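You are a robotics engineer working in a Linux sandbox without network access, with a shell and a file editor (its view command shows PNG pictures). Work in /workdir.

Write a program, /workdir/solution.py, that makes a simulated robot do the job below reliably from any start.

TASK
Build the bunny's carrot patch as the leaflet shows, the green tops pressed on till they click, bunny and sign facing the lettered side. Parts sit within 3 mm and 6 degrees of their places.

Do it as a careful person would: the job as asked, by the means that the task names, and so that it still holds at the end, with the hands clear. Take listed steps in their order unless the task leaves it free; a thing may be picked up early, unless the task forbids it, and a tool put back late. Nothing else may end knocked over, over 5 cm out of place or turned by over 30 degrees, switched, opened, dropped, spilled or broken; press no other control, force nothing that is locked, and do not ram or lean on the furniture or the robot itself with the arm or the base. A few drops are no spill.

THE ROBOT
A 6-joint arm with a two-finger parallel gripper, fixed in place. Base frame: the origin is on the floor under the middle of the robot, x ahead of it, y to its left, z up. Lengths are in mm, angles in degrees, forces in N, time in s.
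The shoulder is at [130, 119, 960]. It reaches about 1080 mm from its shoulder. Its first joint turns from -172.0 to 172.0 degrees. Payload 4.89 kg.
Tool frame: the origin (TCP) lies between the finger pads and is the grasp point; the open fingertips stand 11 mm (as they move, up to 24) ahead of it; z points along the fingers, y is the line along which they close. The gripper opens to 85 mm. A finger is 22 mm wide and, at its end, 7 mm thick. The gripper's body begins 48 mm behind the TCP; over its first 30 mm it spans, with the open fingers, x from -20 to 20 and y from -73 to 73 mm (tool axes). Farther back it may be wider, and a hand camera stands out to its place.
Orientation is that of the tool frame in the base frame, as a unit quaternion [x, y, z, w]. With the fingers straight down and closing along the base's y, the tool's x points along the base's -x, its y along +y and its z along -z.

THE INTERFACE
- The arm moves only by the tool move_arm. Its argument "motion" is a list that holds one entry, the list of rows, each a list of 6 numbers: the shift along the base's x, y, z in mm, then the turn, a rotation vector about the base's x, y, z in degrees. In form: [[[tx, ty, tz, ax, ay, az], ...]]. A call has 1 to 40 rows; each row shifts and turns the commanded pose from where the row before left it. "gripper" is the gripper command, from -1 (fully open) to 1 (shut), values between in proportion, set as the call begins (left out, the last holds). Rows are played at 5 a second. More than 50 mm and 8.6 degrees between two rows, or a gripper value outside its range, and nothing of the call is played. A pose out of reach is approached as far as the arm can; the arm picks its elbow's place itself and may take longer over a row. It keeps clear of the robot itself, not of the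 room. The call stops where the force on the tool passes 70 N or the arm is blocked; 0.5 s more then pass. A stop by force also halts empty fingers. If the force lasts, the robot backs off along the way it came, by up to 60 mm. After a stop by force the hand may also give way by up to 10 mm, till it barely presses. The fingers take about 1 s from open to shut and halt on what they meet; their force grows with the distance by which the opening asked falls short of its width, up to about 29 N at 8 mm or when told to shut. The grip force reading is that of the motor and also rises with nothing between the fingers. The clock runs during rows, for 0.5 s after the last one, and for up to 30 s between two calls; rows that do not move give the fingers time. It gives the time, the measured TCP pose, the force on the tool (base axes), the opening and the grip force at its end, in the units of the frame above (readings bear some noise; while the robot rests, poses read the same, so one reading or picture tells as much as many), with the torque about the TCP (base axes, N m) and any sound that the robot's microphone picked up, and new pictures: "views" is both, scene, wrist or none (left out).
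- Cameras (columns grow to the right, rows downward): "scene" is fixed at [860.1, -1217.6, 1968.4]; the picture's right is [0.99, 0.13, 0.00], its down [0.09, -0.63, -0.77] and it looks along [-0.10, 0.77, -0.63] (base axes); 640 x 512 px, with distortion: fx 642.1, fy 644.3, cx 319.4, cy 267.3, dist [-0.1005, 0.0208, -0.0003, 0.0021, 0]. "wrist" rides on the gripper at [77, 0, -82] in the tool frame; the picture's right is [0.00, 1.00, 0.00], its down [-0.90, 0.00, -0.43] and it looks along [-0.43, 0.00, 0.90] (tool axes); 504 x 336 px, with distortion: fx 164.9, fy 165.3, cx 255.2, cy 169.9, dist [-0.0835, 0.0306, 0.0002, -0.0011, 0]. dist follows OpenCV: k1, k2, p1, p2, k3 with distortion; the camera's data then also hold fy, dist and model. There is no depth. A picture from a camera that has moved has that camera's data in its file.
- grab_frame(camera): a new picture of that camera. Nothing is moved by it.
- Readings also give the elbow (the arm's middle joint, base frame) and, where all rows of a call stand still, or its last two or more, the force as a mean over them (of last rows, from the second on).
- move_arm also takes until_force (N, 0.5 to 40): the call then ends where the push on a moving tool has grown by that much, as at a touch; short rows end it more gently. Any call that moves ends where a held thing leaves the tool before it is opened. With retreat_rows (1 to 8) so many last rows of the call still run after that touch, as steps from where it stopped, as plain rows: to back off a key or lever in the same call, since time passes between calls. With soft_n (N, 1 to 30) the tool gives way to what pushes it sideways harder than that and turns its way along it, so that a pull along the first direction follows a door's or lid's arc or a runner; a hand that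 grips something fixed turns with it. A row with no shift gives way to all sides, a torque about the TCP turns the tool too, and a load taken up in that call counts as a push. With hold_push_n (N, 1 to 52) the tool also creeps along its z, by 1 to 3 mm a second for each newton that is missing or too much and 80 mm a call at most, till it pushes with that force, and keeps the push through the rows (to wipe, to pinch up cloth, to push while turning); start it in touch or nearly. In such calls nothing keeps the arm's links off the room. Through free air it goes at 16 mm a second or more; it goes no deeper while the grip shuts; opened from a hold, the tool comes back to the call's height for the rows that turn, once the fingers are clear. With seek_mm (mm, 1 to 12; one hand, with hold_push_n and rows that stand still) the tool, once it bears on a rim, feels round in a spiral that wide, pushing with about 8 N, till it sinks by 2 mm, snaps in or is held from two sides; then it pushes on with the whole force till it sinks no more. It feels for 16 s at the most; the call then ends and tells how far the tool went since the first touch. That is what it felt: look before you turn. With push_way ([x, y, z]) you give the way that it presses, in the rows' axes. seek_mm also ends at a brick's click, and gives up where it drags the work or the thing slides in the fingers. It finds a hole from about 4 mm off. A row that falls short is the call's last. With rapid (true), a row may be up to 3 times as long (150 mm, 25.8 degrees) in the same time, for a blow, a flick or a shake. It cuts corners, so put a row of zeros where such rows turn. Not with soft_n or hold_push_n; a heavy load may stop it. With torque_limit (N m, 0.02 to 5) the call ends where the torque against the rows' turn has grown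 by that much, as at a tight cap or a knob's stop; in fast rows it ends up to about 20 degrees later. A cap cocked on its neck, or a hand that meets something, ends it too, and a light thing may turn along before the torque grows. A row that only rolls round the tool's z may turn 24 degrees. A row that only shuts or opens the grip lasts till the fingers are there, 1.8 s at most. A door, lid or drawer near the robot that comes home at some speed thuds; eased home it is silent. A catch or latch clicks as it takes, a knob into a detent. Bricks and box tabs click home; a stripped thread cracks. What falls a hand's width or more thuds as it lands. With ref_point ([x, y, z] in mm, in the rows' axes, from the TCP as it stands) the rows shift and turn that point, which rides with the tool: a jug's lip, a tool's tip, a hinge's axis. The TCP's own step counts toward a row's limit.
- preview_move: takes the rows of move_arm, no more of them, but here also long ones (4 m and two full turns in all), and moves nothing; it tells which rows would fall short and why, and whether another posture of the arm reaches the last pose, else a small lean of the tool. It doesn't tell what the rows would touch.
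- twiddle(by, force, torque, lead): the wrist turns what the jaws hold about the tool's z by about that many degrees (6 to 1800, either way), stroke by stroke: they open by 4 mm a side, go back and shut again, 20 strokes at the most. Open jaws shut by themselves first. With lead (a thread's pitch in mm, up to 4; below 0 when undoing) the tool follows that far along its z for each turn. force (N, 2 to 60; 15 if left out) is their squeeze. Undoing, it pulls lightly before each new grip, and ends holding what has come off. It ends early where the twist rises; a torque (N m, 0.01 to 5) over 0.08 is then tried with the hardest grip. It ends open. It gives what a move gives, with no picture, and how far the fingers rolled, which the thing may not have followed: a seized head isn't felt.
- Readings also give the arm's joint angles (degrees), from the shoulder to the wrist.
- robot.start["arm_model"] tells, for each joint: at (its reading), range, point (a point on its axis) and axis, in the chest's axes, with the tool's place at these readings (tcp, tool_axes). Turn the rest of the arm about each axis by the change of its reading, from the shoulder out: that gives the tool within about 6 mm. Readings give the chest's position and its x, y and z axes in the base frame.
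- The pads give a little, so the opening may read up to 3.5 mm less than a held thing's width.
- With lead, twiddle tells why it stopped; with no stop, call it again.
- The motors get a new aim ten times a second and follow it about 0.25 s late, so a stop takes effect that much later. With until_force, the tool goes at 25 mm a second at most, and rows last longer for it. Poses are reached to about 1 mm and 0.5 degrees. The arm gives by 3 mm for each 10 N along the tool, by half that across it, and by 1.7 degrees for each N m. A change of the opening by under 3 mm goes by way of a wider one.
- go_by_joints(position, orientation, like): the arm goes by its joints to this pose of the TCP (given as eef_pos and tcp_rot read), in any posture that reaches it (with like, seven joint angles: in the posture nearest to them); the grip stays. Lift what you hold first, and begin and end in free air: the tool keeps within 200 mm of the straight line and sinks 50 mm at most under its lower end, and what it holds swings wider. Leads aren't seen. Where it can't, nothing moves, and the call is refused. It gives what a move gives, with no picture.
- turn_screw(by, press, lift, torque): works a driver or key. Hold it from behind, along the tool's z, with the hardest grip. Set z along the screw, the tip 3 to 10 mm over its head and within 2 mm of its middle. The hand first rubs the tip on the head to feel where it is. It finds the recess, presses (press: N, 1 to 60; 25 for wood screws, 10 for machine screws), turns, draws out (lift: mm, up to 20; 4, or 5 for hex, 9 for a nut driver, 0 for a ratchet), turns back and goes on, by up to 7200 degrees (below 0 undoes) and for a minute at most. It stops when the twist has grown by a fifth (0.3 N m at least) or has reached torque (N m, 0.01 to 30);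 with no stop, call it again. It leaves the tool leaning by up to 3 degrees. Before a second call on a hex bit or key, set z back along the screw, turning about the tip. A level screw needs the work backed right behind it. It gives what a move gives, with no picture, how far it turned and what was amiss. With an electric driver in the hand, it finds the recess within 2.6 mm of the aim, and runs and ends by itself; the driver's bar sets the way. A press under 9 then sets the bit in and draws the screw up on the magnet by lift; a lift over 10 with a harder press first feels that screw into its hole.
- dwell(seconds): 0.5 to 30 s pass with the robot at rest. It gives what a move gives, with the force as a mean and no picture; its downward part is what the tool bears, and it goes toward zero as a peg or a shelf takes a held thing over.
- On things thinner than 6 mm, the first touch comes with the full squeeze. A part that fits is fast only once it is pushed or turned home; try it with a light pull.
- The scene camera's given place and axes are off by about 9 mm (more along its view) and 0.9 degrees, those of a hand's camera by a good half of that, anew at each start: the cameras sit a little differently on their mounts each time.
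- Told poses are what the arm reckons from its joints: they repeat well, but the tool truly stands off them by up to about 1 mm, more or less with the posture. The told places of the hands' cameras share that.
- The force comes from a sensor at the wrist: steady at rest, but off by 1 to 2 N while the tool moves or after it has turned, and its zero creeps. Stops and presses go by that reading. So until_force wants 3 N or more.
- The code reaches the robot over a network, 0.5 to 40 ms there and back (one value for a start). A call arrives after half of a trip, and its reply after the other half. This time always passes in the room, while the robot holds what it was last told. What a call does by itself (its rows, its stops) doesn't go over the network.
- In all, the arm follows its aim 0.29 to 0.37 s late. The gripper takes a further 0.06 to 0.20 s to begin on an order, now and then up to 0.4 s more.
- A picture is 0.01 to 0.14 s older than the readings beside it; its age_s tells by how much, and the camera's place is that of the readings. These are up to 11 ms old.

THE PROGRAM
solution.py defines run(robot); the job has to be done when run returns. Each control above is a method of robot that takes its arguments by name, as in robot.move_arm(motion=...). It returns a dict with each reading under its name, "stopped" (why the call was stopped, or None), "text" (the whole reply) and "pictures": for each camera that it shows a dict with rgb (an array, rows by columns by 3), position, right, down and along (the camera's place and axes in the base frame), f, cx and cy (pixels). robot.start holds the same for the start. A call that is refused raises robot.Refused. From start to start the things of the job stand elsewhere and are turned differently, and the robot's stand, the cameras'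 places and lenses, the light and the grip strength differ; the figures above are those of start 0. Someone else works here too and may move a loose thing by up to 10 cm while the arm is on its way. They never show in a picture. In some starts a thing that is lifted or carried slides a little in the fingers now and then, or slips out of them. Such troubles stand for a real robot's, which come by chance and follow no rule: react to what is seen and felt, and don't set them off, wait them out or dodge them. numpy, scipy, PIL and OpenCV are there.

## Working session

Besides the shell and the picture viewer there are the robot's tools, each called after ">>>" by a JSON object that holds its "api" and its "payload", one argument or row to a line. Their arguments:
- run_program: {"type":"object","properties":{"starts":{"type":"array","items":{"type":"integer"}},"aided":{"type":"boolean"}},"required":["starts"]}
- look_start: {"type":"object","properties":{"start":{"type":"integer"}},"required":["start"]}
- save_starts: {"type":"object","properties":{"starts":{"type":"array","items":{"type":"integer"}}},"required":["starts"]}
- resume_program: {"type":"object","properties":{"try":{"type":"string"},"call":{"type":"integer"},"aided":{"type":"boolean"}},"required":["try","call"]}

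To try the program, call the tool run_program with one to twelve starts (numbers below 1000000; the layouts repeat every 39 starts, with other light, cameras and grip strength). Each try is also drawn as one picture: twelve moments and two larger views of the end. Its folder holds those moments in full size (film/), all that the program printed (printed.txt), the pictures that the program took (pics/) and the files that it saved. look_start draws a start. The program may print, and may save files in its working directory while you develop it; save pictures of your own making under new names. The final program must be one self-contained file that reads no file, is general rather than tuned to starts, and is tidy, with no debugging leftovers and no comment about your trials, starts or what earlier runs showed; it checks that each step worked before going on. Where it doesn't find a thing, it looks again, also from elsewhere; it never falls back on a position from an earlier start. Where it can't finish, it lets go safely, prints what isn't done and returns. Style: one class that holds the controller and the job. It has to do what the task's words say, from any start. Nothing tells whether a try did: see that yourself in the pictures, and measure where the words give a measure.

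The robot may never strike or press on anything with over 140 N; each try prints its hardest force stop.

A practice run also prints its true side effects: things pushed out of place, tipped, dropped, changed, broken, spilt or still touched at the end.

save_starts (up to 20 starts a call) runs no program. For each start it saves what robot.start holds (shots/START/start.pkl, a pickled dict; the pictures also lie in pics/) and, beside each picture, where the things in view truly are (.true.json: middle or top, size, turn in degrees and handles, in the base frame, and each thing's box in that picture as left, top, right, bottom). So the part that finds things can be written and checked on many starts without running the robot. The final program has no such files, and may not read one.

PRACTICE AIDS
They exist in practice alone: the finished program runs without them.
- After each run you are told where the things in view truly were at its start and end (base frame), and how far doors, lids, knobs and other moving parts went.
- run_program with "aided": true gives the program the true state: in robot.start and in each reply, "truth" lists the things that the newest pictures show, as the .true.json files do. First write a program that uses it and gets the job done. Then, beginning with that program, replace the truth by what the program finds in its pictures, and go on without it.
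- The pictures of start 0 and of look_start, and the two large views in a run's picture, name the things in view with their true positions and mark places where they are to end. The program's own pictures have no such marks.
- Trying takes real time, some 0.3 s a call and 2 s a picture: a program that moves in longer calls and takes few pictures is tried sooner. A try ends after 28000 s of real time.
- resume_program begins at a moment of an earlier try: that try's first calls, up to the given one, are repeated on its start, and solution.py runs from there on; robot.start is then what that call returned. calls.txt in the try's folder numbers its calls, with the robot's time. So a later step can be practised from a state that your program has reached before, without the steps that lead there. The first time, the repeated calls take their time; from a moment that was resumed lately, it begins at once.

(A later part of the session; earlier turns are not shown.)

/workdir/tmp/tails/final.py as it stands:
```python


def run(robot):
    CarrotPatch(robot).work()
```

```bash
cd /workdir; cat tmp/mk.sh; wc -l src/*
```

```text
#!/bin/bash
# usage: mk.sh [tail]  -> builds solution.py (tail = dbg.py + tails/<tail>.py); without: the final program
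cd /workdir; cat src/*.py > solution.py
if [ -n "$1" ]; then cat tmp/tails/dbg.py tmp/tails/$1.py >> solution.py; else cat tmp/tails/final.py >> solution.py; fi
python3 -m py_compile solution.py && wc -l solution.py
    88 src/00_head.py
    18 src/05_init.py
   126 src/10_geom.py
   125 src/20_shapes.py
   244 src/30_fit.py
    98 src/35_search.py
   237 src/40_arm.py
   190 src/50_survey.py
   180 src/60_plan.py
   166 src/70_track.py
   199 src/75_lost.py
   136 src/80_handle.py
   126 src/85_free.py
   124 src/90_job.py
  2057 total
```

```bash
cd /workdir; cat src/00_head.py src/05_init.py src/10_geom.py src/20_shapes.py
```

```text
"""Builds the bunny's carrot patch in the order of the leaflet.

Lengths are in mm and angles in degrees. Each part has its origin in the middle of its foot, z up,
x along its width and its front towards -y. Poses are 4 x 4 matrices.
"""
import contextlib
import itertools

import cv2
import numpy as np
from scipy.optimize import least_squares
from scipy.spatial import ConvexHull
from scipy.spatial.transform import Rotation

TABLE = 740.0
BED_TOP, POST_TOP, RACK_TOP, TRAY_TOP, HOLDER_FLOOR = 30.0, 86.0, 20.0, 24.0, 6.0
CARROT_HOLES = ((-50.0, -24.0), (0.0, -24.0), (50.0, -24.0))
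SIGN_HOLE, BUNNY_HOLE = (-42.0, 26.0), (42.0, 26.0)
RACK_SLOTS = ((-75.0, 'short fence'), (-25.0, 'short fence'), (25.0, 'long fence'), (75.0, 'long fence'))
TRAY_PEGS = ((-62.0, -70.0), (0.0, -70.0), (62.0, -70.0))
TRAY_SIGN = (-45.0, 70.0)
LEAFLET_FACE = np.array([[1, 0, 0, 0], [0, 0.892, 0.452, -96.5], [0, -0.452, 0.892, 0], [0, 0, 0, 1]])
HOLE_DEPTH, CARROT_SHOULDER, PEG_LENGTH = 22.0, 73.0, 9.0
ROUND, HOLDERS = ('carrot', 'top'), ('bed', 'rack', 'tray')
LIGHT, DARK, PLAIN = (1, 1, 1), (-1, -1, -1), (0, 0, 0)

# The least turn about its upright after which a part looks the same.
SYMMETRY = {'long fence': 180, 'short fence': 180, 'sign': 360, 'bunny': 360, 'carrot': 15, 'top': 72}

# Where the pads may take a part from its top: x, z, the hand's yaws, the width there, and how much to shun it.
HOLDS = {'long fence': [(0, z, (0, 180), 6.0, cost) for z, cost in ((30, 0), (38, 5), (46, 14))] +
                       [(x, z, (0, 180), 6.0, cost) for z, cost in ((38, 14), (46, 24)) for x in (-69, 69)],
         'short fence': [(0, z, (0, 180), 6.0, cost) for z, cost in ((30, 0), (38, 5), (46, 14))],
         'sign': [(0, z, (0, 180), 8.0, cost) for z, cost in ((95, 0), (114, 6))],
         'bunny': [(0, 88, (0, 180), 14.4, 0), (0, 85, (90, 270), 33.6, 6), (0, 116, (0, 180), 13.0, 14)],
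         'carrot': [(0, z, range(0, 360, 15), 26.4, cost) for z, cost in ((46, 0), (56, 3))],
         'top': [(0, 21, range(18, 360, 36), 21.0, 0)]}
LEANS = (0, -8, 8, -16, 16, -24, 24, -32, 32, -40, 40, -48, 48, -56, 56, -64, 64)
SKEWS = (0, -15, 15, -25, 25)

# Where they may take a part that lies on its side: x, z, the width there, their dip below its middle, the cost.
SIDE_HOLDS = {'long fence': [(x, 26.1, 52.2, 2.1, abs(x) / 5) for x in (-9.8, 9.8, -29.5, 29.5, -49.2, 49.2)],
              'short fence': [(x, 26.1, 52.2, 2.1, abs(x) / 5) for x in (0, -18.2, 18.2, -36.4, 36.4)],
              'sign': [(0, 112, 58.0, 3.2, 0), (0, 75, 14.0, 3.2, 0), (0, 50, 14.0, 3.2, 8)],
              'bunny': [(0, 84, 33.6, 6.0, 0), (0, 50, 45.0, 6.0, 0), (0, 14, 27.6, 6.0, 12)],
              'carrot': [(0, 60, 26.4, 12.0, 0), (0, 42, 23.6, 10.3, 6)], 'top': [(0, 34, 21.0, 7.5, 0), (0, 10, 15.0, 6.5, 6)]}
SIDE_LEANS = (1, 20, 30, 38, 46, 54, 62, -20, -28)
OFFSETS = ((0, 0), (0, 0), (1.2, 0), (-1.2, 0), (0, 1), (0, -1))
PAD_AHEAD, TAKING_PLAY, LEAVING_PLAY, LEAST_GAP, MOST_COST = 12.0, 15.0, 8.0, 2.0, 70.0

# Log of red and of blue over green, against the table's: middle and spread; then the range of log brightness.
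COLOURS = {'table': (0.0, 0.0, 0.045, 0.045, -1.3, 0.6), 'walnut': (0.31, -0.05, 0.08, 0.08, -1.4, -0.35),
           'pine': (0.26, -0.15, 0.05, 0.06, -0.6, 0.6), 'beige': (0.19, -0.055, 0.045, 0.05, -1.1, 0.4),
           'white': (0.11, 0.075, 0.05, 0.05, -0.9, 0.9), 'orange': (0.75, -0.75, 0.22, 0.35, -1.6, 0.4),
           'yellow': (0.25, -0.95, 0.12, 0.3, -1.2, 0.5), 'leaf': (-0.32, -0.62, 0.2, 0.28, -1.8, 0.0)}

SHOULDER = np.array([60.0, 0.0, 960.0])
UPPER_ARM, FOREARM, OFFSET, WRIST, HAND, LINK_RADIUS = 425.0, 392.25, 134.0, 100.0, 242.0, 52.0
SPARE_REACH, LEAST_RADIUS = 5.0, 270.0
ROW_SHIFT, ROW_TURN = 42.0, 8.0
DEAD_BAND = np.array([0.7, 0.7, 0.7, 0.32, 0.32, 0.32])
MOUNT_SPREAD = np.array([6.0, 6.0, 6.0, 0.5, 0.5, 0.5])
ABOVE_PARTS, DRAW_BACK, SEATED, MOST_MOVES = 160.0, 42.0, 7.0, 14
DOWN = np.diag([-1.0, 1.0, -1.0, 1.0])


class Record:
    """A bundle of named values."""

    def __init__(self, **values):
        self.__dict__.update(values)


class Trouble(Exception):
    """A step did not work."""


class Missing(Trouble):
    """A thing is not where it was."""

    def __init__(self, thing):
        super().__init__(f'the {thing.kind} is not where it was')
        self.thing = thing


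class CarrotPatch:
    """The controller and the job."""

    def __init__(self, robot):
        self.robot = robot
        self.reply = robot.start
        self.random = np.random.default_rng(0)
        self.finger_cache = {}
        self.shapes = self.build_shapes()
        self.things = []
        self.held, self.clicked = None, False
        self.table = TABLE
        self.green = None
        self.bed = self.leaflet = self.rack = self.tray = None
        self.overview, self.excused, self.failed_poses = [], [], []
        self.command = self.tool()
        data, eye = robot.start['pictures']['wrist'], np.eye(4)
        eye[:3, :3] = Rotation.from_matrix(np.array([data['right'], data['down'], data['along']]).T).as_matrix()
        eye[:3, 3] = data['position']
        self.told_mount = np.linalg.inv(self.command) @ eye
        self.mount = self.told_mount.copy()
    # ------------------------------------------------------------------ poses and solids

    @staticmethod
    def pose(x=0.0, y=0.0, z=0.0, yaw=0.0):
        c, s = np.cos(np.radians(yaw)), np.sin(np.radians(yaw))
        return np.array([[c, -s, 0, x], [s, c, 0, y], [0, 0, 1, z], [0, 0, 0, 1.0]])

    @staticmethod
    def twist(shift=(0, 0, 0), turn=(0, 0, 0)):
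        T = np.eye(4)
        T[:3, :3] = Rotation.from_rotvec(np.array(turn, float), degrees=True).as_matrix()
        T[:3, 3] = shift
        return T

    @staticmethod
    def untwist(T):
        return np.r_[T[:3, 3], Rotation.from_matrix(T[:3, :3]).as_rotvec(degrees=True)]

    @staticmethod
    def apply(T, points):
        return np.asarray(points, float) @ T[:3, :3].T + T[:3, 3]

    @staticmethod
    def yaw_of(T):
        return float(np.degrees(np.arctan2(T[1, 0], T[0, 0])))

    @staticmethod
    def tilt_of(T):
        return float(np.degrees(np.arccos(min(1.0, abs(T[2, 2]))))) if T[2, 2] > 0 else 90.0

    @staticmethod
    def wrap(angle):
        return (angle + 180.0) % 360.0 - 180.0

    def box(self, x0, x1, y0, y1, z0, z1):
        return self.grid((x0, x1), (y0, y1), (z0, z1))

    @staticmethod
    def grid(xs, ys, zs):
        return np.array([[x, y, z] for x in xs for y in ys for z in zs], float)

    @staticmethod
    def slab(outline, thickness):
        return np.array([[x, y, z] for x, z in outline for y in (-thickness / 2, thickness / 2)], float)

    @staticmethod
    def oval(x, z, rx, rz, lean=0.0, count=24):
        a, b = np.linspace(0, 2 * np.pi, count, endpoint=False), np.radians(lean)
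        u, v = rx * np.cos(a), rz * np.sin(a)
        return np.c_[x + u * np.cos(b) + v * np.sin(b), z - u * np.sin(b) + v * np.cos(b)]

    @staticmethod
    def lathe(profile, count=32):
        turns = np.linspace(0, 2 * np.pi, count, endpoint=False)
        return np.array([[r * np.cos(a), r * np.sin(a), z] for r, z in profile for a in turns])

    @staticmethod
    def solid(points):
        """A convex body: its corners, bounding planes and bounding sphere."""
        hull = ConvexHull(points)
        corners = hull.points[hull.vertices]
        middle = (corners.min(0) + corners.max(0)) / 2
        outline = hull.points
        if len(corners) <= 16:
            outline = np.vstack([corners + part * (corner - corners) for corner in corners for part in (0, 0.25, 0.5)])
        return Record(hull=hull, corners=corners, outline=outline, planes=np.unique(hull.equations.round(6), axis=0),
                      middle=middle, radius=np.linalg.norm(corners - middle, axis=1).max())

    def shape(self, bodies, marks=(), step=2.5, tints=()):
        """A union of convex bodies, with points along its edges and along flat marks on it.

        An edge row holds point, tangent, the normals of its two faces, and the colour direction in
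        which the inner side differs from the outer one. A mark is (closed outline, normal, tint).
        """
        solids = [self.solid(points) for points in bodies]
        rows = []

        def along(a, b, first, second, colour, is_mark):
            length = np.linalg.norm(b - a)
            count = max(1, int(round(length / step)))
            for part in (np.arange(count) + 0.5) / count:
                rows.append(np.r_[a + part * (b - a), (b - a) / length, first, second, colour,
                                  length / count / step, is_mark])

        for body, tint in itertools.zip_longest(solids, tints, fillvalue=PLAIN):
            hull = body.hull
            for face, corners in enumerate(hull.simplices):
                for k, other in enumerate(hull.neighbors[face]):
                    first, second = hull.equations[face, :3], hull.equations[other, :3]
                    if other > face and first @ second < 0.99999:
                        along(*hull.points[np.delete(corners, k)], first, second, tint, 0)
        edges = np.array(rows)
        first, second = edges[:, 6:9], edges[:, 9:12]
        buried = np.zeros(len(edges), bool)
        for a, b in ((first, second), (second, first)):
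            probe = edges[:, :3] + 0.2 * a - 0.05 * b
            for body in solids:
                buried |= (probe @ body.planes[:, :3].T + body.planes[:, 3]).max(1) < 0
        rows = list(edges[~buried])
        for outline, normal, colour in marks:
            outline, normal = np.array(outline, float), np.array(normal, float)
            for a, b in zip(outline, np.roll(outline, -1, 0)):
                out = np.cross(b - a, normal)
                out *= np.sign(out @ (a - outline.mean(0))) / np.linalg.norm(out)
                along(a, b, normal, out, colour, 1)
        corners = np.vstack([body.corners for body in solids])
        return Record(solids=solids, edges=np.array(rows), low=corners.min(0), high=corners.max(0))

    def hidden(self, eye, points, solids):
        """Which of the points are screened from the eye by these solids (all in one frame)."""
        rays = points - eye
        lengths = np.linalg.norm(rays, axis=1)
        rays = rays / lengths[:, None]
        result = np.zeros(len(points), bool)
        for body in solids:
            to = body.middle - eye
            near = np.flatnonzero(~result & (to @ to - np.clip(rays @ to, 0, None) ** 2 < body.radius ** 2))
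            if len(near):
                rate = rays[near] @ body.planes[:, :3].T
                gap = -(body.planes[:, :3] @ eye + body.planes[:, 3] + 0.03)
                reach = gap / np.where(np.abs(rate) < 1e-9, 1e-9, rate)
                enter = np.where(rate < -1e-9, reach, 0.0).max(1)
                leave = np.minimum(np.where(rate > -1e-9, reach, 1e9).min(1), lengths[near] - 0.05)
                result[near] = enter < leave
        return result

    # ------------------------------------------------------------------ the kit and the hand

    def build_shapes(self):
        def ring(x, y, z, radius):
            return [(u, v, z) for u, v in self.oval(x, y, radius, radius, count=20)], (0, 0, 1), DARK

        def frame(x, y, z, length, width):
            corners = ((-1, -1), (1, -1), (1, 1), (-1, 1))
            return [(x + a * length / 2, y + b * width / 2, z) for a, b in corners], (0, 0, 1), DARK

        bodies = [self.box(-113, 113, -79, 79, 0, BED_TOP)]
        for a in (-1, 1):
            for b in (-1, 1):
                for x0, x1, y0, y1 in ((96.1, 109.8, 62.1, 75.8), (90.1, 96.1, 69.8, 75.8),
                                       (103.8, 109.8, 56.1, 62.1), (90.1, 96.1, 56.1, 62.1)):
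                    bodies.append(self.box(a * x0, a * x1, b * y0, b * y1, BED_TOP, POST_TOP))
        marks = [ring(x, y, BED_TOP, 9.4) for x, y in CARROT_HOLES]
        marks += [frame(*SIGN_HOLE, BED_TOP, 15.6, 9.6), frame(*BUNNY_HOLE, BED_TOP, 29.6, 15.6)]
        shapes = {'bed': self.shape(bodies, marks)}
        shapes['rack'] = self.shape([self.box(-107.5, 107.5, -95, 95, 0, RACK_TOP)], step=4)
        marks = [ring(x, 0, TRAY_TOP, 9.4) for x, _ in TRAY_PEGS] + [frame(45, 70, TRAY_TOP, 29.6, 15.6)]
        shapes['tray'] = self.shape([self.box(-95, 95, -105, 105, 0, TRAY_TOP)], marks, 3)
        for kind, length, count in (('long fence', 190, 10), ('short fence', 122, 7)):
            bodies = [self.box(6 - length / 2, length / 2 - 6, -1.9, 1.9, z, z + 8) for z in (9.1, 29.5)]
            for x in np.linspace(-0.5, 0.5, count) * (length - 12.9):
                picket = ((-6.45, 0), (6.45, 0), (6.45, 45.4), (0, 52.2), (-6.45, 45.4))
                bodies.append(self.slab([(x + u, z) for u, z in picket], 5.7))
            shapes[kind] = self.shape(bodies, step=2)
        shapes['sign'] = self.shape([self.box(-7, 7, -4, 4, 0, 101), self.box(-29, 29, -4, 4, 100, 130)], step=2)
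        bodies = [self.box(-13.8, 13.8, -7, 7, 0, 40), self.slab(self.oval(0, 50, 22.5, 25.6), 14),
                  self.slab(self.oval(0, 84.3, 16.8, 15.2), 14)]
        bodies += [self.slab(self.oval(9.5 * side, 112.2, 5.9, 19.1, 10.2 * side), 13) for side in (-1, 1)]
        shapes['bunny'] = self.shape(bodies, step=2)
        bodies = [self.lathe(((7.9, 0), (8.6, 22))),
                  self.lathe(((8.6, 22), (10.2, 32), (11.6, 42), (12.6, 52), (13.2, 61), (13, 67), (9.2, 73))),
                  self.lathe(((3, 72), (3, 79.5), (1.7, 82)), 16)]
        shapes['carrot'] = self.shape(bodies, step=1.5, tints=[(1, 0, -1)] * 2)
        leaf = self.lathe(((2.6, 0), (3.3, 11), (3.0, 22), (0.6, 31.5)), 10)
        bodies = [self.apply(self.pose(yaw=yaw) @ self.twist((1.9, 0, 17), (0, 17.6, 0)), leaf)
                  for yaw in range(0, 360, 72)]
        shapes['top'] = self.shape([self.lathe(((7.5, 0), (7.5, 19.7)))] + bodies, step=1.5, tints=[(-0.5, 1, -0.7)] * 6)
        plan = self.apply(LEAFLET_FACE, ((53, 0, 15), (149, 0, 15), (149, 0, 85), (53, 0, 85)))
        shapes['leaflet'] = self.shape([self.apply(LEAFLET_FACE, self.box(-210, 210, 0.1, 1, 0, 297))],
                                       [(plan, -LEAFLET_FACE[:3, 1], DARK)], 6)
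        shapes['leaflet'].solids.append(self.solid(self.box(-214, 214, -92, 100, 0, 3)))
        self.add_blocks(shapes)
        self.add_probes(shapes)
        return shapes

    def add_blocks(self, shapes):
        """Rough bodies to keep clear of: frame, half sizes and the radius of the upright edges."""
        def block(half_x, half_y, low, high, x=0.0, y=0.0, corner=0.0, frame=np.eye(4)):
            return frame @ self.pose(x, y, (low + high) / 2), np.array([half_x, half_y, (high - low) / 2]), corner

        for shape in shapes.values():
            shape.blocks = [block(shape.high[0], shape.high[1], 0, shape.high[2])]
        shapes['bed'].blocks = [block(113, 79, 0, BED_TOP)] + [block(10, 10, 0, POST_TOP, x, y)
                                                               for x in (-100, 100) for y in (-66, 66)]
        shapes['sign'].blocks = [block(7, 4, 0, 100), block(29, 4, 100, 130)]
        shapes['bunny'].blocks = [block(22.5, 7, 0, 66), block(17.5, 7, 66, 131)]
        shapes['carrot'].blocks = [block(0, 0, 0, 73, corner=13.3), block(0, 0, 73, 82, corner=3)]
        shapes['top'].blocks = [block(0, 0, 0, 47, corner=11.5)]
        shapes['leaflet'].blocks = [block(212, 20, 0, 299, y=19, frame=LEAFLET_FACE), block(212, 97, 0, 12),
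                                    block(212, 35, 0, 267, y=65), block(1500, 200, 0, 1500, y=300)]

    def add_probes(self, shapes):
        """Points that show a colour (weight above 0) or lie beside it (below 0), for the coarse search."""
        def border(half_x, half_y, z):
            parts = (-0.85, -0.3, 0.3, 0.85)
            return np.vstack([self.grid(np.multiply(parts, half_x), (-half_y, half_y), (z,)),
                              self.grid((-half_x, half_x), np.multiply(parts, half_y), (z,))])

        for kind, colour in (('bed', 'walnut'), ('rack', 'pine'), ('tray', 'pine')):
            x, y, z = np.minimum(shapes[kind].high, (200, 200, BED_TOP))
            shapes[kind].probes = [(colour, 1.0, np.vstack([[(0, 0, z)], border(x - 9, y - 9, z)])),
                                   (colour, -0.5, border(x + 12, y + 12, z)), ('table', 0.5, border(x + 14, y + 14, 0))]
        shapes['bed'].probes.append(('white', 0.3, self.grid((-103, 103), (-69, 69), (POST_TOP - 8,))))
        for kind in ('long fence', 'short fence'):
            x = shapes[kind].high[0]
            shapes[kind].probes = [('white', 1.0, self.grid(np.array([0, -0.9, -0.45, 0.45, 0.9]) * x, (0,), (33, 13))),
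                                   ('white', -0.5, np.vstack([self.grid((-x - 14, x + 14), (0,), (33, 13)),
                                                              self.grid((-0.6 * x, 0.6 * x), (0,), (-12, 64))]))]
        shapes['sign'].probes = [('yellow', 1.0, self.grid((0, -22, 22), (0,), (108, 122))),
                                 ('pine', 0.4, self.grid((0,), (0,), (25, 50, 75))),
                                 ('yellow', -0.5, self.grid((-38, 0, 38), (0,), (90, 140)))]
        inner = [(0, 0, 50), (0, 0, 8), (0, 0, 25), (-15, 0, 50), (15, 0, 50), (0, 0, 70), (-9, 0, 85), (9, 0, 85),
                 (-10, 0, 114), (10, 0, 114)]
        outer = np.vstack([self.grid((-32, 32), (0,), (20, 55, 100)), self.grid((0,), (-20, 20), (20, 55, 100))])
        shapes['bunny'].probes = [('beige', 1.0, np.array(inner, float)), ('beige', -0.4, outer)]
        shapes['carrot'].probes = [('orange', 1.0, self.grid((0,), (0,), (50, 8, 22, 36, 66))),
                                   ('orange', -0.4, self.lathe(((22, 25), (26, 60)), 6))]
        for kind in ('bunny', 'carrot'):
            shapes[kind].probes.append(('table', 0.5, self.lathe(((30, 0), (55, 0)), 6)))
        shapes['top'].probes = [('leaf', 1.0, self.grid((0,), (0,), (18, 5, 28))),
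                                ('leaf', -0.4, self.lathe(((20, 15),), 6))]
        paper = np.vstack([self.grid((-180, -25, 25, 180), (0,), (25, 65)), self.grid((-185, -85, 15, 120), (0,), (105, 245))])
        drawings = np.vstack([self.grid((-152, -51, 51, 152), (0,), (132, 213)),
                              self.grid((-120, -85, 75, 125), (0,), (45,))])
        ground = np.vstack([self.grid((-195, -100, 0, 100, 195), (-112,), (0,)), self.grid((-228, 228), (-85,), (0,))])
        plan = self.grid((101, 72, 130), (0,), (45, 32))
        shapes['leaflet'].probes = [(colour, share, self.apply(LEAFLET_FACE, points)) for colour, share, points in
                                    (('walnut', 0.7, plan), ('white', 1.0, paper), ('white', -1.0, drawings))]
        shapes['leaflet'].probes.append(('table', 0.7, ground))

    @staticmethod
    def finger_tip(width):
        """How far the fingertips stand ahead of the TCP at this opening."""
        return 24 - 57 + np.sqrt(57 ** 2 - (width / 2 - 5.5) ** 2)

    def finger_solids(self, width):
        """The fingers, their links and the palm as the hand camera sees them, in the tool frame."""
        width = round(width)
        if width not in self.finger_cache:
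            y, tip = width / 2, self.finger_tip(width)
            parts = ((11.5, ((y, tip), (y + 8, tip), (y + 15, tip - 12), (y + 15, tip - 38), (y, tip - 38))),
                     (19.5, ((y + 1, tip - 43), (y + 8, tip - 37), (y + 16, tip - 43), (22, -85), (6, -85))),
                     (14, ((y + 8, tip - 40), (y + 24, tip - 48), (y + 31, tip - 55), (73, -85), (60, -100),
                           (20, -85))))
            bodies = [self.box(-19, 19, -20, 20, -80, -49), self.lathe([(38, -72 - 4 * k) for k in range(16)], 24)]
            for side in (-1, 1):
                for half, outline in parts:
                    bodies.append([(x, side * u, z) for u, z in outline for x in (-half, half)])
            self.finger_cache[width] = [self.solid(np.array(body, float)) for body in bodies]
        return self.finger_cache[width]
```

```bash
cd /workdir; cat src/30_fit.py src/35_search.py
```

```text
    # ------------------------------------------------------------------ pictures

    def make_view(self, reply):
        """A picture of the hand camera with its lens, the tool's pose, and its colours in two forms."""
        data = reply['pictures']['wrist']
        rgb = np.asarray(data['rgb'], np.float32)[..., :3]
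        view = Record(rgb=rgb, tool=self.tool(), width=self.reply['width'],
                      focal=np.array([data['f'], data.get('fy', data['f'])]),
                      centre=np.array([data['cx'], data['cy']]), dist=np.array(data.get('dist', np.zeros(5)), float))
        view.linear = cv2.GaussianBlur((rgb / 255) ** 2, (0, 0), 0.6)
        view.log = np.log(cv2.GaussianBlur(rgb, (0, 0), 0.8) + 12)
        view.colours = {}
        return view

    def eye(self, view):
        return view.tool @ self.mount

    def project(self, view, points):
        """Pixels of points in the base frame; what the lens can't see lands far outside."""
        eye = self.eye(view)
        q = (points - eye[:3, 3]) @ eye[:3, :3]
        depth = np.maximum(q[..., 2], 1e-3)
        x, y = np.clip(q[..., 0] / depth, -4, 4), np.clip(q[..., 1] / depth, -4, 4)
        k1, k2, p1, p2, k3 = view.dist
        r = x * x + y * y
        gain = 1 + r * (k1 + r * (k2 + r * k3))
        uv = np.stack([x * gain + 2 * p1 * x * y + p2 * (r + 2 * x * x),
                       y * gain + p1 * (r + 2 * y * y) + 2 * p2 * x * y], -1) * view.focal + view.centre
        limit = 1.5 * np.sum((np.array(view.rgb.shape[1::-1]) / 2 / view.focal) ** 2)
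        uv[(q[..., 2] < 5) | (r > limit)] = -1000.0
        return uv

    @staticmethod
    def sample(image, uv, method=cv2.INTER_LINEAR):
        flat = np.asarray(uv, np.float32).reshape(-1, 2)
        count = len(flat)
        grid = np.zeros((count // 1024 + 1, 1024, 2), np.float32)
        grid.reshape(-1, 2)[:count] = flat
        values = cv2.remap(image, grid, None, method, borderMode=cv2.BORDER_REPLICATE)
        return values.reshape((-1,) + image.shape[2:])[:count].reshape(np.shape(uv)[:-1] + image.shape[2:])

    @staticmethod
    def inside(view, uv, margin=3):
        rows, columns = view.rgb.shape[:2]
        return (uv[..., 0] > margin) & (uv[..., 0] < columns - 1 - margin) & \
            (uv[..., 1] > margin) & (uv[..., 1] < rows - 1 - margin)

    def pose_in(self, view, thing):
        return view.tool @ thing.in_hand if thing.in_hand is not None else thing.pose

    def in_sight(self, view, points, skip=()):
        """Which points lie in the picture, screened neither by the hand nor by a known thing."""
        seen = self.inside(view, self.project(view, points))
        eye = self.eye(view)[:3, 3]
        screens = [(self.pose_in(view, thing), self.shapes[thing.kind].solids) for thing in self.things
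                   if thing not in skip]
        for pose, solids in screens + [(view.tool, self.finger_solids(view.width))]:
            if seen.any():
                back = np.linalg.inv(pose)
                seen[seen] = ~self.hidden(self.apply(back, eye), self.apply(back, points[seen]), solids)
        return seen

    def own_edges(self, view, thing):
        """The edge rows that the thing turns to the camera, with the outward side in columns 9 to 11."""
        shape, pose = self.shapes[thing.kind], self.pose_in(view, thing)
        eye = self.apply(np.linalg.inv(pose), self.eye(view)[:3, 3])
        edges = shape.edges
        sight = eye - edges[:, :3]
        sight /= np.linalg.norm(sight, axis=1)[:, None]
        first, second = np.sum(edges[:, 6:9] * sight, 1), np.sum(edges[:, 9:12] * sight, 1)
        mark = edges[:, 16] > 0
        outline = ~mark & (first * second < 0)
        sharp = np.sum(edges[:, 6:9] * edges[:, 9:12], 1) < 0.75
        crease = ~mark & sharp & (np.minimum(first, second) > 0.15)
        end_on = np.abs(np.sum(edges[:, 3:6] * sight, 1)) > 0.97
        keep = (outline | crease | (mark & (first > 0.2))) & ~end_on
        edges, crease, mark = edges[keep], crease[keep], mark[keep]
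        edges[~mark, 9:12] += edges[~mark, 6:9]
        beyond = eye + 3 * (edges[:, :3] + 0.5 * edges[:, 9:12] - eye)
        inner = ~mark & (crease | self.hidden(eye, beyond, shape.solids))
        edges[inner, 12:15] = 0
        edges[inner & (thing.kind not in HOLDERS), 15] *= 0.5
        edges[mark, 15] *= 2
        return edges[~self.hidden(eye, edges[:, :3], shape.solids)]

    def visible_edges(self, view, thing):
        """The thing's edge rows that show in the picture."""
        pose = self.pose_in(view, thing)
        edges = self.own_edges(view, thing) if thing.in_hand is None else thing.noted
        edges = edges[self.in_sight(view, self.apply(pose, edges[:, :3]), [thing])]
        if thing.in_hand is not None:
            return self.against_bed(view, self.apply(pose, edges[:, :3]), edges)
        for other in self.others(thing):
            if other.kind == thing.kind and thing.kind in ROUND:
                back = np.linalg.inv(other.pose)
                eye = self.apply(back, self.eye(view)[:3, 3])
                beyond = eye + 3 * (self.apply(back @ pose, edges[:, :3] + 0.5 * edges[:, 9:12]) - eye)
                edges = edges[~self.hidden(eye, beyond, self.shapes[other.kind].solids)]
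        return edges

    def against_bed(self, view, points, edges):
        """Edges of a held part: those before a post are dropped, those before a hole are lighter than it."""
        back = np.linalg.inv(self.bed.pose)
        eye, points = self.apply(back, self.eye(view)[:3, 3]), self.apply(back, points)
        fall = np.maximum(eye[2] - points[:, 2:], 1e-3)
        on_bed, on_posts = (eye + (points - eye) * (eye[2] - z) / fall for z in (BED_TOP, POST_TOP))
        holes = np.array(CARROT_HOLES + (SIGN_HOLE, BUNNY_HOLE))
        at_hole = np.linalg.norm(on_bed[:, None, :2] - holes, axis=2).min(1) < 22
        edges[at_hole & (points[:, 2] < BED_TOP + 40) & ~edges[:, 12:15].any(1), 12:15] = LIGHT
        at_post = np.all(np.abs(np.abs(on_posts[:, :2]) - (100, 66)) < 14, 1)
        return edges[~(at_post & (points[:, 2] < POST_TOP + 40))]

    def edge_geometry(self, view, thing, edges):
        """For edge rows: points, pixels, outward normals, pixel motion per mm, and weights."""
        pose = self.pose_in(view, thing)
        points = self.apply(pose, edges[:, :3])
        uv = self.project(view, points)
        rate = np.stack([self.project(view, points + 0.1 * axis) - uv for axis in np.eye(3)], -1) / 0.1
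        tangent = np.einsum('nij,nj->ni', rate, edges[:, 3:6] @ pose[:3, :3].T)
        size = np.linalg.norm(tangent, axis=1) + 1e-9
        normal = np.c_[tangent[:, 1], -tangent[:, 0]] / size[:, None]
        outward = np.einsum('nij,nj->ni', rate, edges[:, 9:12] @ pose[:3, :3].T)
        normal *= np.where(np.sum(normal * outward, 1) < 0, -1, 1)[:, None]
        return points, uv, normal, rate, edges[:, 15] * np.minimum(size, 1.5)

    @staticmethod
    def edge_strength(step, tint):
        """From 0 to 1: how much a step of log colour, inner less outer, looks like this edge."""
        size = np.linalg.norm(step, axis=-1)
        agree = np.sum(step * tint, -1) >= 0
        return size ** 2 / (size ** 2 + 0.12 ** 2) * np.where(agree, 1.0, 0.1)

    def find_edges(self, view, uv, normal, tint, reach):
        """Along each normal: the offset in pixels of the likeliest edge, and its strength."""
        offsets = np.arange(-np.ceil(reach) - 1.5, np.ceil(reach) + 1.6, 0.5)
        line = uv[:, None] + offsets[None, :, None] * normal[:, None]
        side = 0.7 * np.c_[-normal[:, 1], normal[:, 0]][:, None]
        profile = (self.sample(view.linear, line + side, cv2.INTER_CUBIC) +
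                   self.sample(view.linear, line - side, cv2.INTER_CUBIC)).clip(0) / 2
        size = np.linalg.norm(profile[:, :-2] - profile[:, 2:], axis=2)
        log = np.log(255 * np.sqrt(profile) + 12)
        step = 2 * (log[:, 1:-3] - log[:, 3:-1])
        strength, contrast = self.edge_strength(step, tint[:, None]), np.linalg.norm(step, axis=2)
        before, here, after = size[:, :-2], size[:, 1:-1], size[:, 2:]
        peak = (here >= before) & (here > after)
        where = offsets[2:-2] + 0.25 * (before - after) / np.minimum(before - 2 * here + after, -1e-9) * peak
        merit = peak * strength * np.sqrt(contrast)
        best = np.argmax(merit * np.exp(-0.5 * (where / (0.6 * reach)) ** 2), 1)
        index = np.arange(len(uv))
        return where[index, best], (peak * strength)[index, best]

    @staticmethod
    def twist_rate(points, frame):
        """How points move per mm and degree of a shift and turn in a frame's own axes."""
        axes = frame[:3, :3].T
        turn = np.radians(np.cross(axes[None], (points - frame[:3, 3])[:, None]))
        return np.concatenate([np.broadcast_to(axes, turn.shape), turn], 1).transpose(0, 2, 1)

    def nudge(self, thing, change, pivot):
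        """Moves the thing's estimate by a shift and turn about a frame that rides on it."""
        motion = pivot @ self.twist(change[:3], change[3:]) @ np.linalg.inv(pivot)
        if thing.in_hand is not None:
            thing.in_hand = thing.in_hand @ motion
        else:
            self.shift(thing, thing.pose @ motion)

    def shift(self, thing, pose):
        """Sets a thing's estimate; what stands in it goes along."""
        for rider in self.riders(thing):
            self.shift(rider, pose @ np.linalg.inv(thing.pose) @ rider.pose)
        thing.pose = pose

    def riders(self, thing):
        return [other for other in self.things if other.holder is thing]

    def align(self, views, thing, spread, pivot=np.eye(4), tries=1500):
        """Coarse search round the estimate for the pose whose edges meet those of the pictures."""
        spread = np.array(spread, float)
        for scale in (1.0, 0.35):
            changes = self.random.uniform(-1, 1, (tries, 6)) * spread * scale
            changes[0] = 0
            score = np.zeros(tries)
            for view in views:
                edges = self.visible_edges(view, thing)
                if not len(edges):
                    continue
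                share = max(1, len(edges) * len(views) // 500)
                edges = edges[::share]
                points, uv, normal, rate, weight = self.edge_geometry(view, thing, edges)
                motion = rate @ self.twist_rate(points, self.pose_in(view, thing) @ pivot)
                moved = uv + np.einsum('nij,hj->hni', motion, changes)
                span = 1.0 + scale
                step = self.sample(view.log, moved - span * normal) - self.sample(view.log, moved + span * normal)
                score += share * self.edge_strength(step / span, edges[:, 12:15]) @ weight
            score *= 1 - 0.02 * np.sum((changes / np.maximum(spread, 1e-6)) ** 2, 1)
            self.nudge(thing, changes[np.argmax(score)], pivot)

    def refine(self, views, thing, spread, pivot=np.eye(4), mount_spread=None, reaches=(3, 2, 1.5, 1.2, 1.2)):
        """Least squares on edges for a thing's pose and, if asked, the hand camera's mount.

        The spreads are the expected errors of the estimates. Gives the share of the edges that were
        met, the amount of edge in sight and the remaining uncertainty of the pose.
        """
        jitter = [0.3, 0.3, 0.3, 0.03, 0.03, 0.03] if len(views) > 1 and thing.in_hand is None else np.zeros(6)
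        prior = np.r_[spread, np.zeros(6) if mount_spread is None else mount_spread, np.tile(jitter, len(views))]
        prior = 1 / np.maximum(prior, 1e-4) ** 2
        total, sighted = np.zeros(len(prior)), []
        met, amount, normal_matrix = 0.0, 0.0, np.diag(prior)
        for count, reach in enumerate(reaches):
            if count in (0, 2):
                sighted = [self.visible_edges(view, thing) for view in views]
            rows, misses, weights, amount = [], [], [], 0.0
            for k, (view, edges) in enumerate(zip(views, sighted)):
                if not len(edges):
                    continue
                points, uv, normal, rate, weight = self.edge_geometry(view, thing, edges)
                across = np.einsum('ni,nij->nj', normal, rate)[:, None]
                row = np.zeros((len(uv), len(prior)))
                row[:, :6] = (across @ self.twist_rate(points, self.pose_in(view, thing) @ pivot))[:, 0]
                camera = -(across @ self.twist_rate(points, self.eye(view)))[:, 0]
                row[:, 6:12] = camera
                own = slice(12 + 6 * k, 18 + 6 * k)
                row[:, own] = camera
                uv = uv + (camera @ total[own])[:, None] * normal
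                miss, strength = self.find_edges(view, uv, normal, edges[:, 12:15], reach)
                rows.append(row)
                misses.append(miss)
                weights.append(weight * strength)
                amount += weight.sum()
            if not rows:
                return Record(support=0.0, amount=0.0, error=np.array(spread, float))
            rows, misses, weights = np.vstack(rows), np.concatenate(misses), np.concatenate(weights)
            change = np.zeros(len(prior))
            for _ in range(6):
                trust = weights / (1 + ((misses - rows @ change) / (0.3 * reach)) ** 2) ** 2 / 0.6 ** 2
                normal_matrix = rows.T @ (rows * trust[:, None]) + np.diag(prior)
                change = np.linalg.solve(normal_matrix, rows.T @ (trust * misses) - prior * total)
            met = weights[np.abs(misses - rows @ change) < 0.7].sum()
            total += change
            self.nudge(thing, change[:6] * (np.array(spread) > 0), pivot)
            if mount_spread is not None:
                self.mount = self.mount @ self.twist(change[6:9], change[9:12])
        return Record(support=met / amount, amount=amount, error=np.sqrt(np.diag(np.linalg.inv(normal_matrix)))[:6])

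    # ------------------------------------------------------------------ finding things by their colours

    @staticmethod
    def hues(view):
        log = np.log(cv2.GaussianBlur(view.rgb, (0, 0), 0.9) + 4)
        return np.stack([log[..., 0] - log[..., 1], log[..., 2] - log[..., 1], log[..., 1]], -1)

    def learn_green(self, views):
        """Takes the table's green, the commonest greenish colour, as the measure for all colours."""
        hues = np.concatenate([self.hues(view)[::2, ::2].reshape(-1, 3) for view in views])
        weight = np.clip(-hues[:, 0] - hues[:, 1] - 0.12, 0, 0.12) * (hues[:, 2] > np.log(55))
        counts, reds, blues = np.histogram2d(hues[:, 0], hues[:, 1], 100, ((-0.6, 0.4), (-0.6, 0.4)), weights=weight)
        red, blue = np.unravel_index(np.argmax(cv2.GaussianBlur(counts, (0, 0), 1.5)), counts.shape)
        near = np.hypot(hues[:, 0] - reds[red] - 0.005, hues[:, 1] - blues[blue] - 0.005) < 0.035
        self.green = np.median(hues[near & (weight > 0)], 0)

    def colour_map(self, view, name):
        if name not in view.colours:
            red, blue, red_spread, blue_spread, dark, light = COLOURS[name]
            hues = self.hues(view) - self.green
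            distance = ((hues[..., 0] - red) / red_spread) ** 2 + ((hues[..., 1] - blue) / blue_spread) ** 2
            lit = np.clip(np.minimum(hues[..., 2] - dark, light - hues[..., 2]) / 0.15 + 0.5, 0, 1)
            view.colours[name] = (lit / (1 + (distance / 2.5) ** 2)).astype(np.float32)
        return view.colours[name]

    def open_area(self, view, screens):
        """A mask of the picture that is 0 on the hand and on the given things."""
        mask = np.ones(view.rgb.shape[:2], np.uint8)
        bodies = [(self.pose_in(view, thing), self.shapes[thing.kind].solids) for thing in screens]
        for pose, solids in bodies + [(view.tool, self.finger_solids(view.width))]:
            for body in solids:
                uv = self.project(view, self.apply(pose, body.outline))
                uv = uv[uv[:, 0] > -999].round().astype(np.int32)
                if len(uv) > 2:
                    cv2.fillConvexPoly(mask, cv2.convexHull(uv), 0)
        mask[[0, -1]] = mask[:, [0, -1]] = 0
        return cv2.erode(mask, np.ones((3, 3), np.uint8)).astype(np.float32)

    def colour_score(self, views, masks, probes, poses):
        """For each pose: how well the probes meet their colours, 1 at best."""
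        score = np.zeros(len(poses))
        for colour, share, local in probes:
            points = np.einsum('nij,kj->nki', poses[:, :3, :3], local) + poses[:, None, :3, 3]
            met, amount = np.full(len(poses), 0.15 * (share < 0)), np.full(len(poses), 0.15)
            for view, mask in zip(views, masks):
                uv = self.project(view, points)
                distance = np.linalg.norm(poses[:, :3, 3] - self.eye(view)[:3, 3], axis=1)
                weight = self.sample(mask, uv) * np.minimum(450 / distance, 1)[:, None] ** 2 / len(local)
                met += np.sum(weight * self.sample(self.colour_map(view, colour), uv), 1)
                amount += weight.sum(1)
            score += abs(share) * np.log(0.05 + 0.95 * (met / amount if share > 0 else 1 - met / amount))
        return np.exp(score / sum(abs(share) for _, share, _ in probes))

    def colour_at(self, views, masks, colour, points, radius):
        """For each point: how well the colour shows close round it."""
        poses = np.tile(np.eye(4), (len(points), 1, 1))
        poses[:, :3, 3] = points
        return self.colour_score(views, masks, [(colour, 1.0, self.lathe(((radius, 0),), 3))], poses)

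    def scatter(self, pose, spread, count, pivot):
        """Random poses round this one; the spread is along the base's axes, about the pivot point."""
        changes = self.random.normal(size=(count, 6)) * spread
        changes[0] = 0
        turns, middle = Rotation.from_rotvec(changes[:, 3:], degrees=True).as_matrix(), self.apply(pose, pivot)
        poses = np.tile(pose, (count, 1, 1))
        poses[:, :3, :3] = turns @ pose[:3, :3]
        poses[:, :3, 3] = turns @ (pose[:3, 3] - middle) + middle + changes[:, :3]
        return poses

    def candidates(self, views, thing, centre, radius, yaws, screens):
        """The likeliest poses, by colour, of a thing that stands on the table within a circle: (score, pose)."""
        shape, back = self.shapes[thing.kind], np.linalg.inv(thing.pose)
        probes = list(shape.probes)
        for rider in self.riders(thing):
            probes += [(colour, 0.15 * share, self.apply(back @ rider.pose, local))
                       for colour, share, local in self.shapes[rider.kind].probes]
        masks = [self.open_area(view, screens) for view in views]
        step = float(np.clip(shape.high[0] / 8, 6, 14))
        offsets, (colour, _, (core, *_)) = np.arange(-radius, radius + 1, step), probes[0]
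        cells = self.grid(offsets + centre[0], offsets + centre[1], (self.table + core[2],))
        cells = cells[np.linalg.norm(cells[:, :2] - centre[:2], axis=1) <= radius]
        seen = self.colour_at(views, masks, colour, cells, step / 2)
        likely = cells[np.argsort(-seen)[:min(np.sum(seen > 0.2), 2500)]]
        trials = np.repeat([self.pose(yaw=yaw) for yaw in yaws], len(likely), 0)
        trials[:, :3, 3] = np.tile(likely, (len(yaws), 1)) - trials[:, :3, :3] @ core
        scores = self.colour_score(views, masks, probes, trials) if len(trials) else np.zeros(0)
        spread, found = np.array([step / 2, step / 2, 0, 0, 0, 6.0 * (len(yaws) > 1)]), []
        while len(found) < 4 and len(scores) and scores.max() > 0.25:
            pose = first = trials[np.argmax(scores)]
            for scale in (1.0, 1.0, 0.5, 0.3):
                poses = self.scatter(pose, scale * spread, 200, core)
                fine = self.colour_score(views, masks, probes, poses)
                pose = poses[np.argmax(fine)]
            found.append((fine.max(), pose))
            apart = np.linalg.norm(trials[:, :3, 3] - first[:3, 3], axis=1) > 5 * step
            turned = np.einsum('nij,ij->n', trials[:, :3, :3], first[:3, :3]) < 1 + 2 * np.cos(np.radians(40))
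            trials, scores = trials[apart | turned], scores[apart | turned]
        return sorted(found, key=lambda entry: -entry[0])
```

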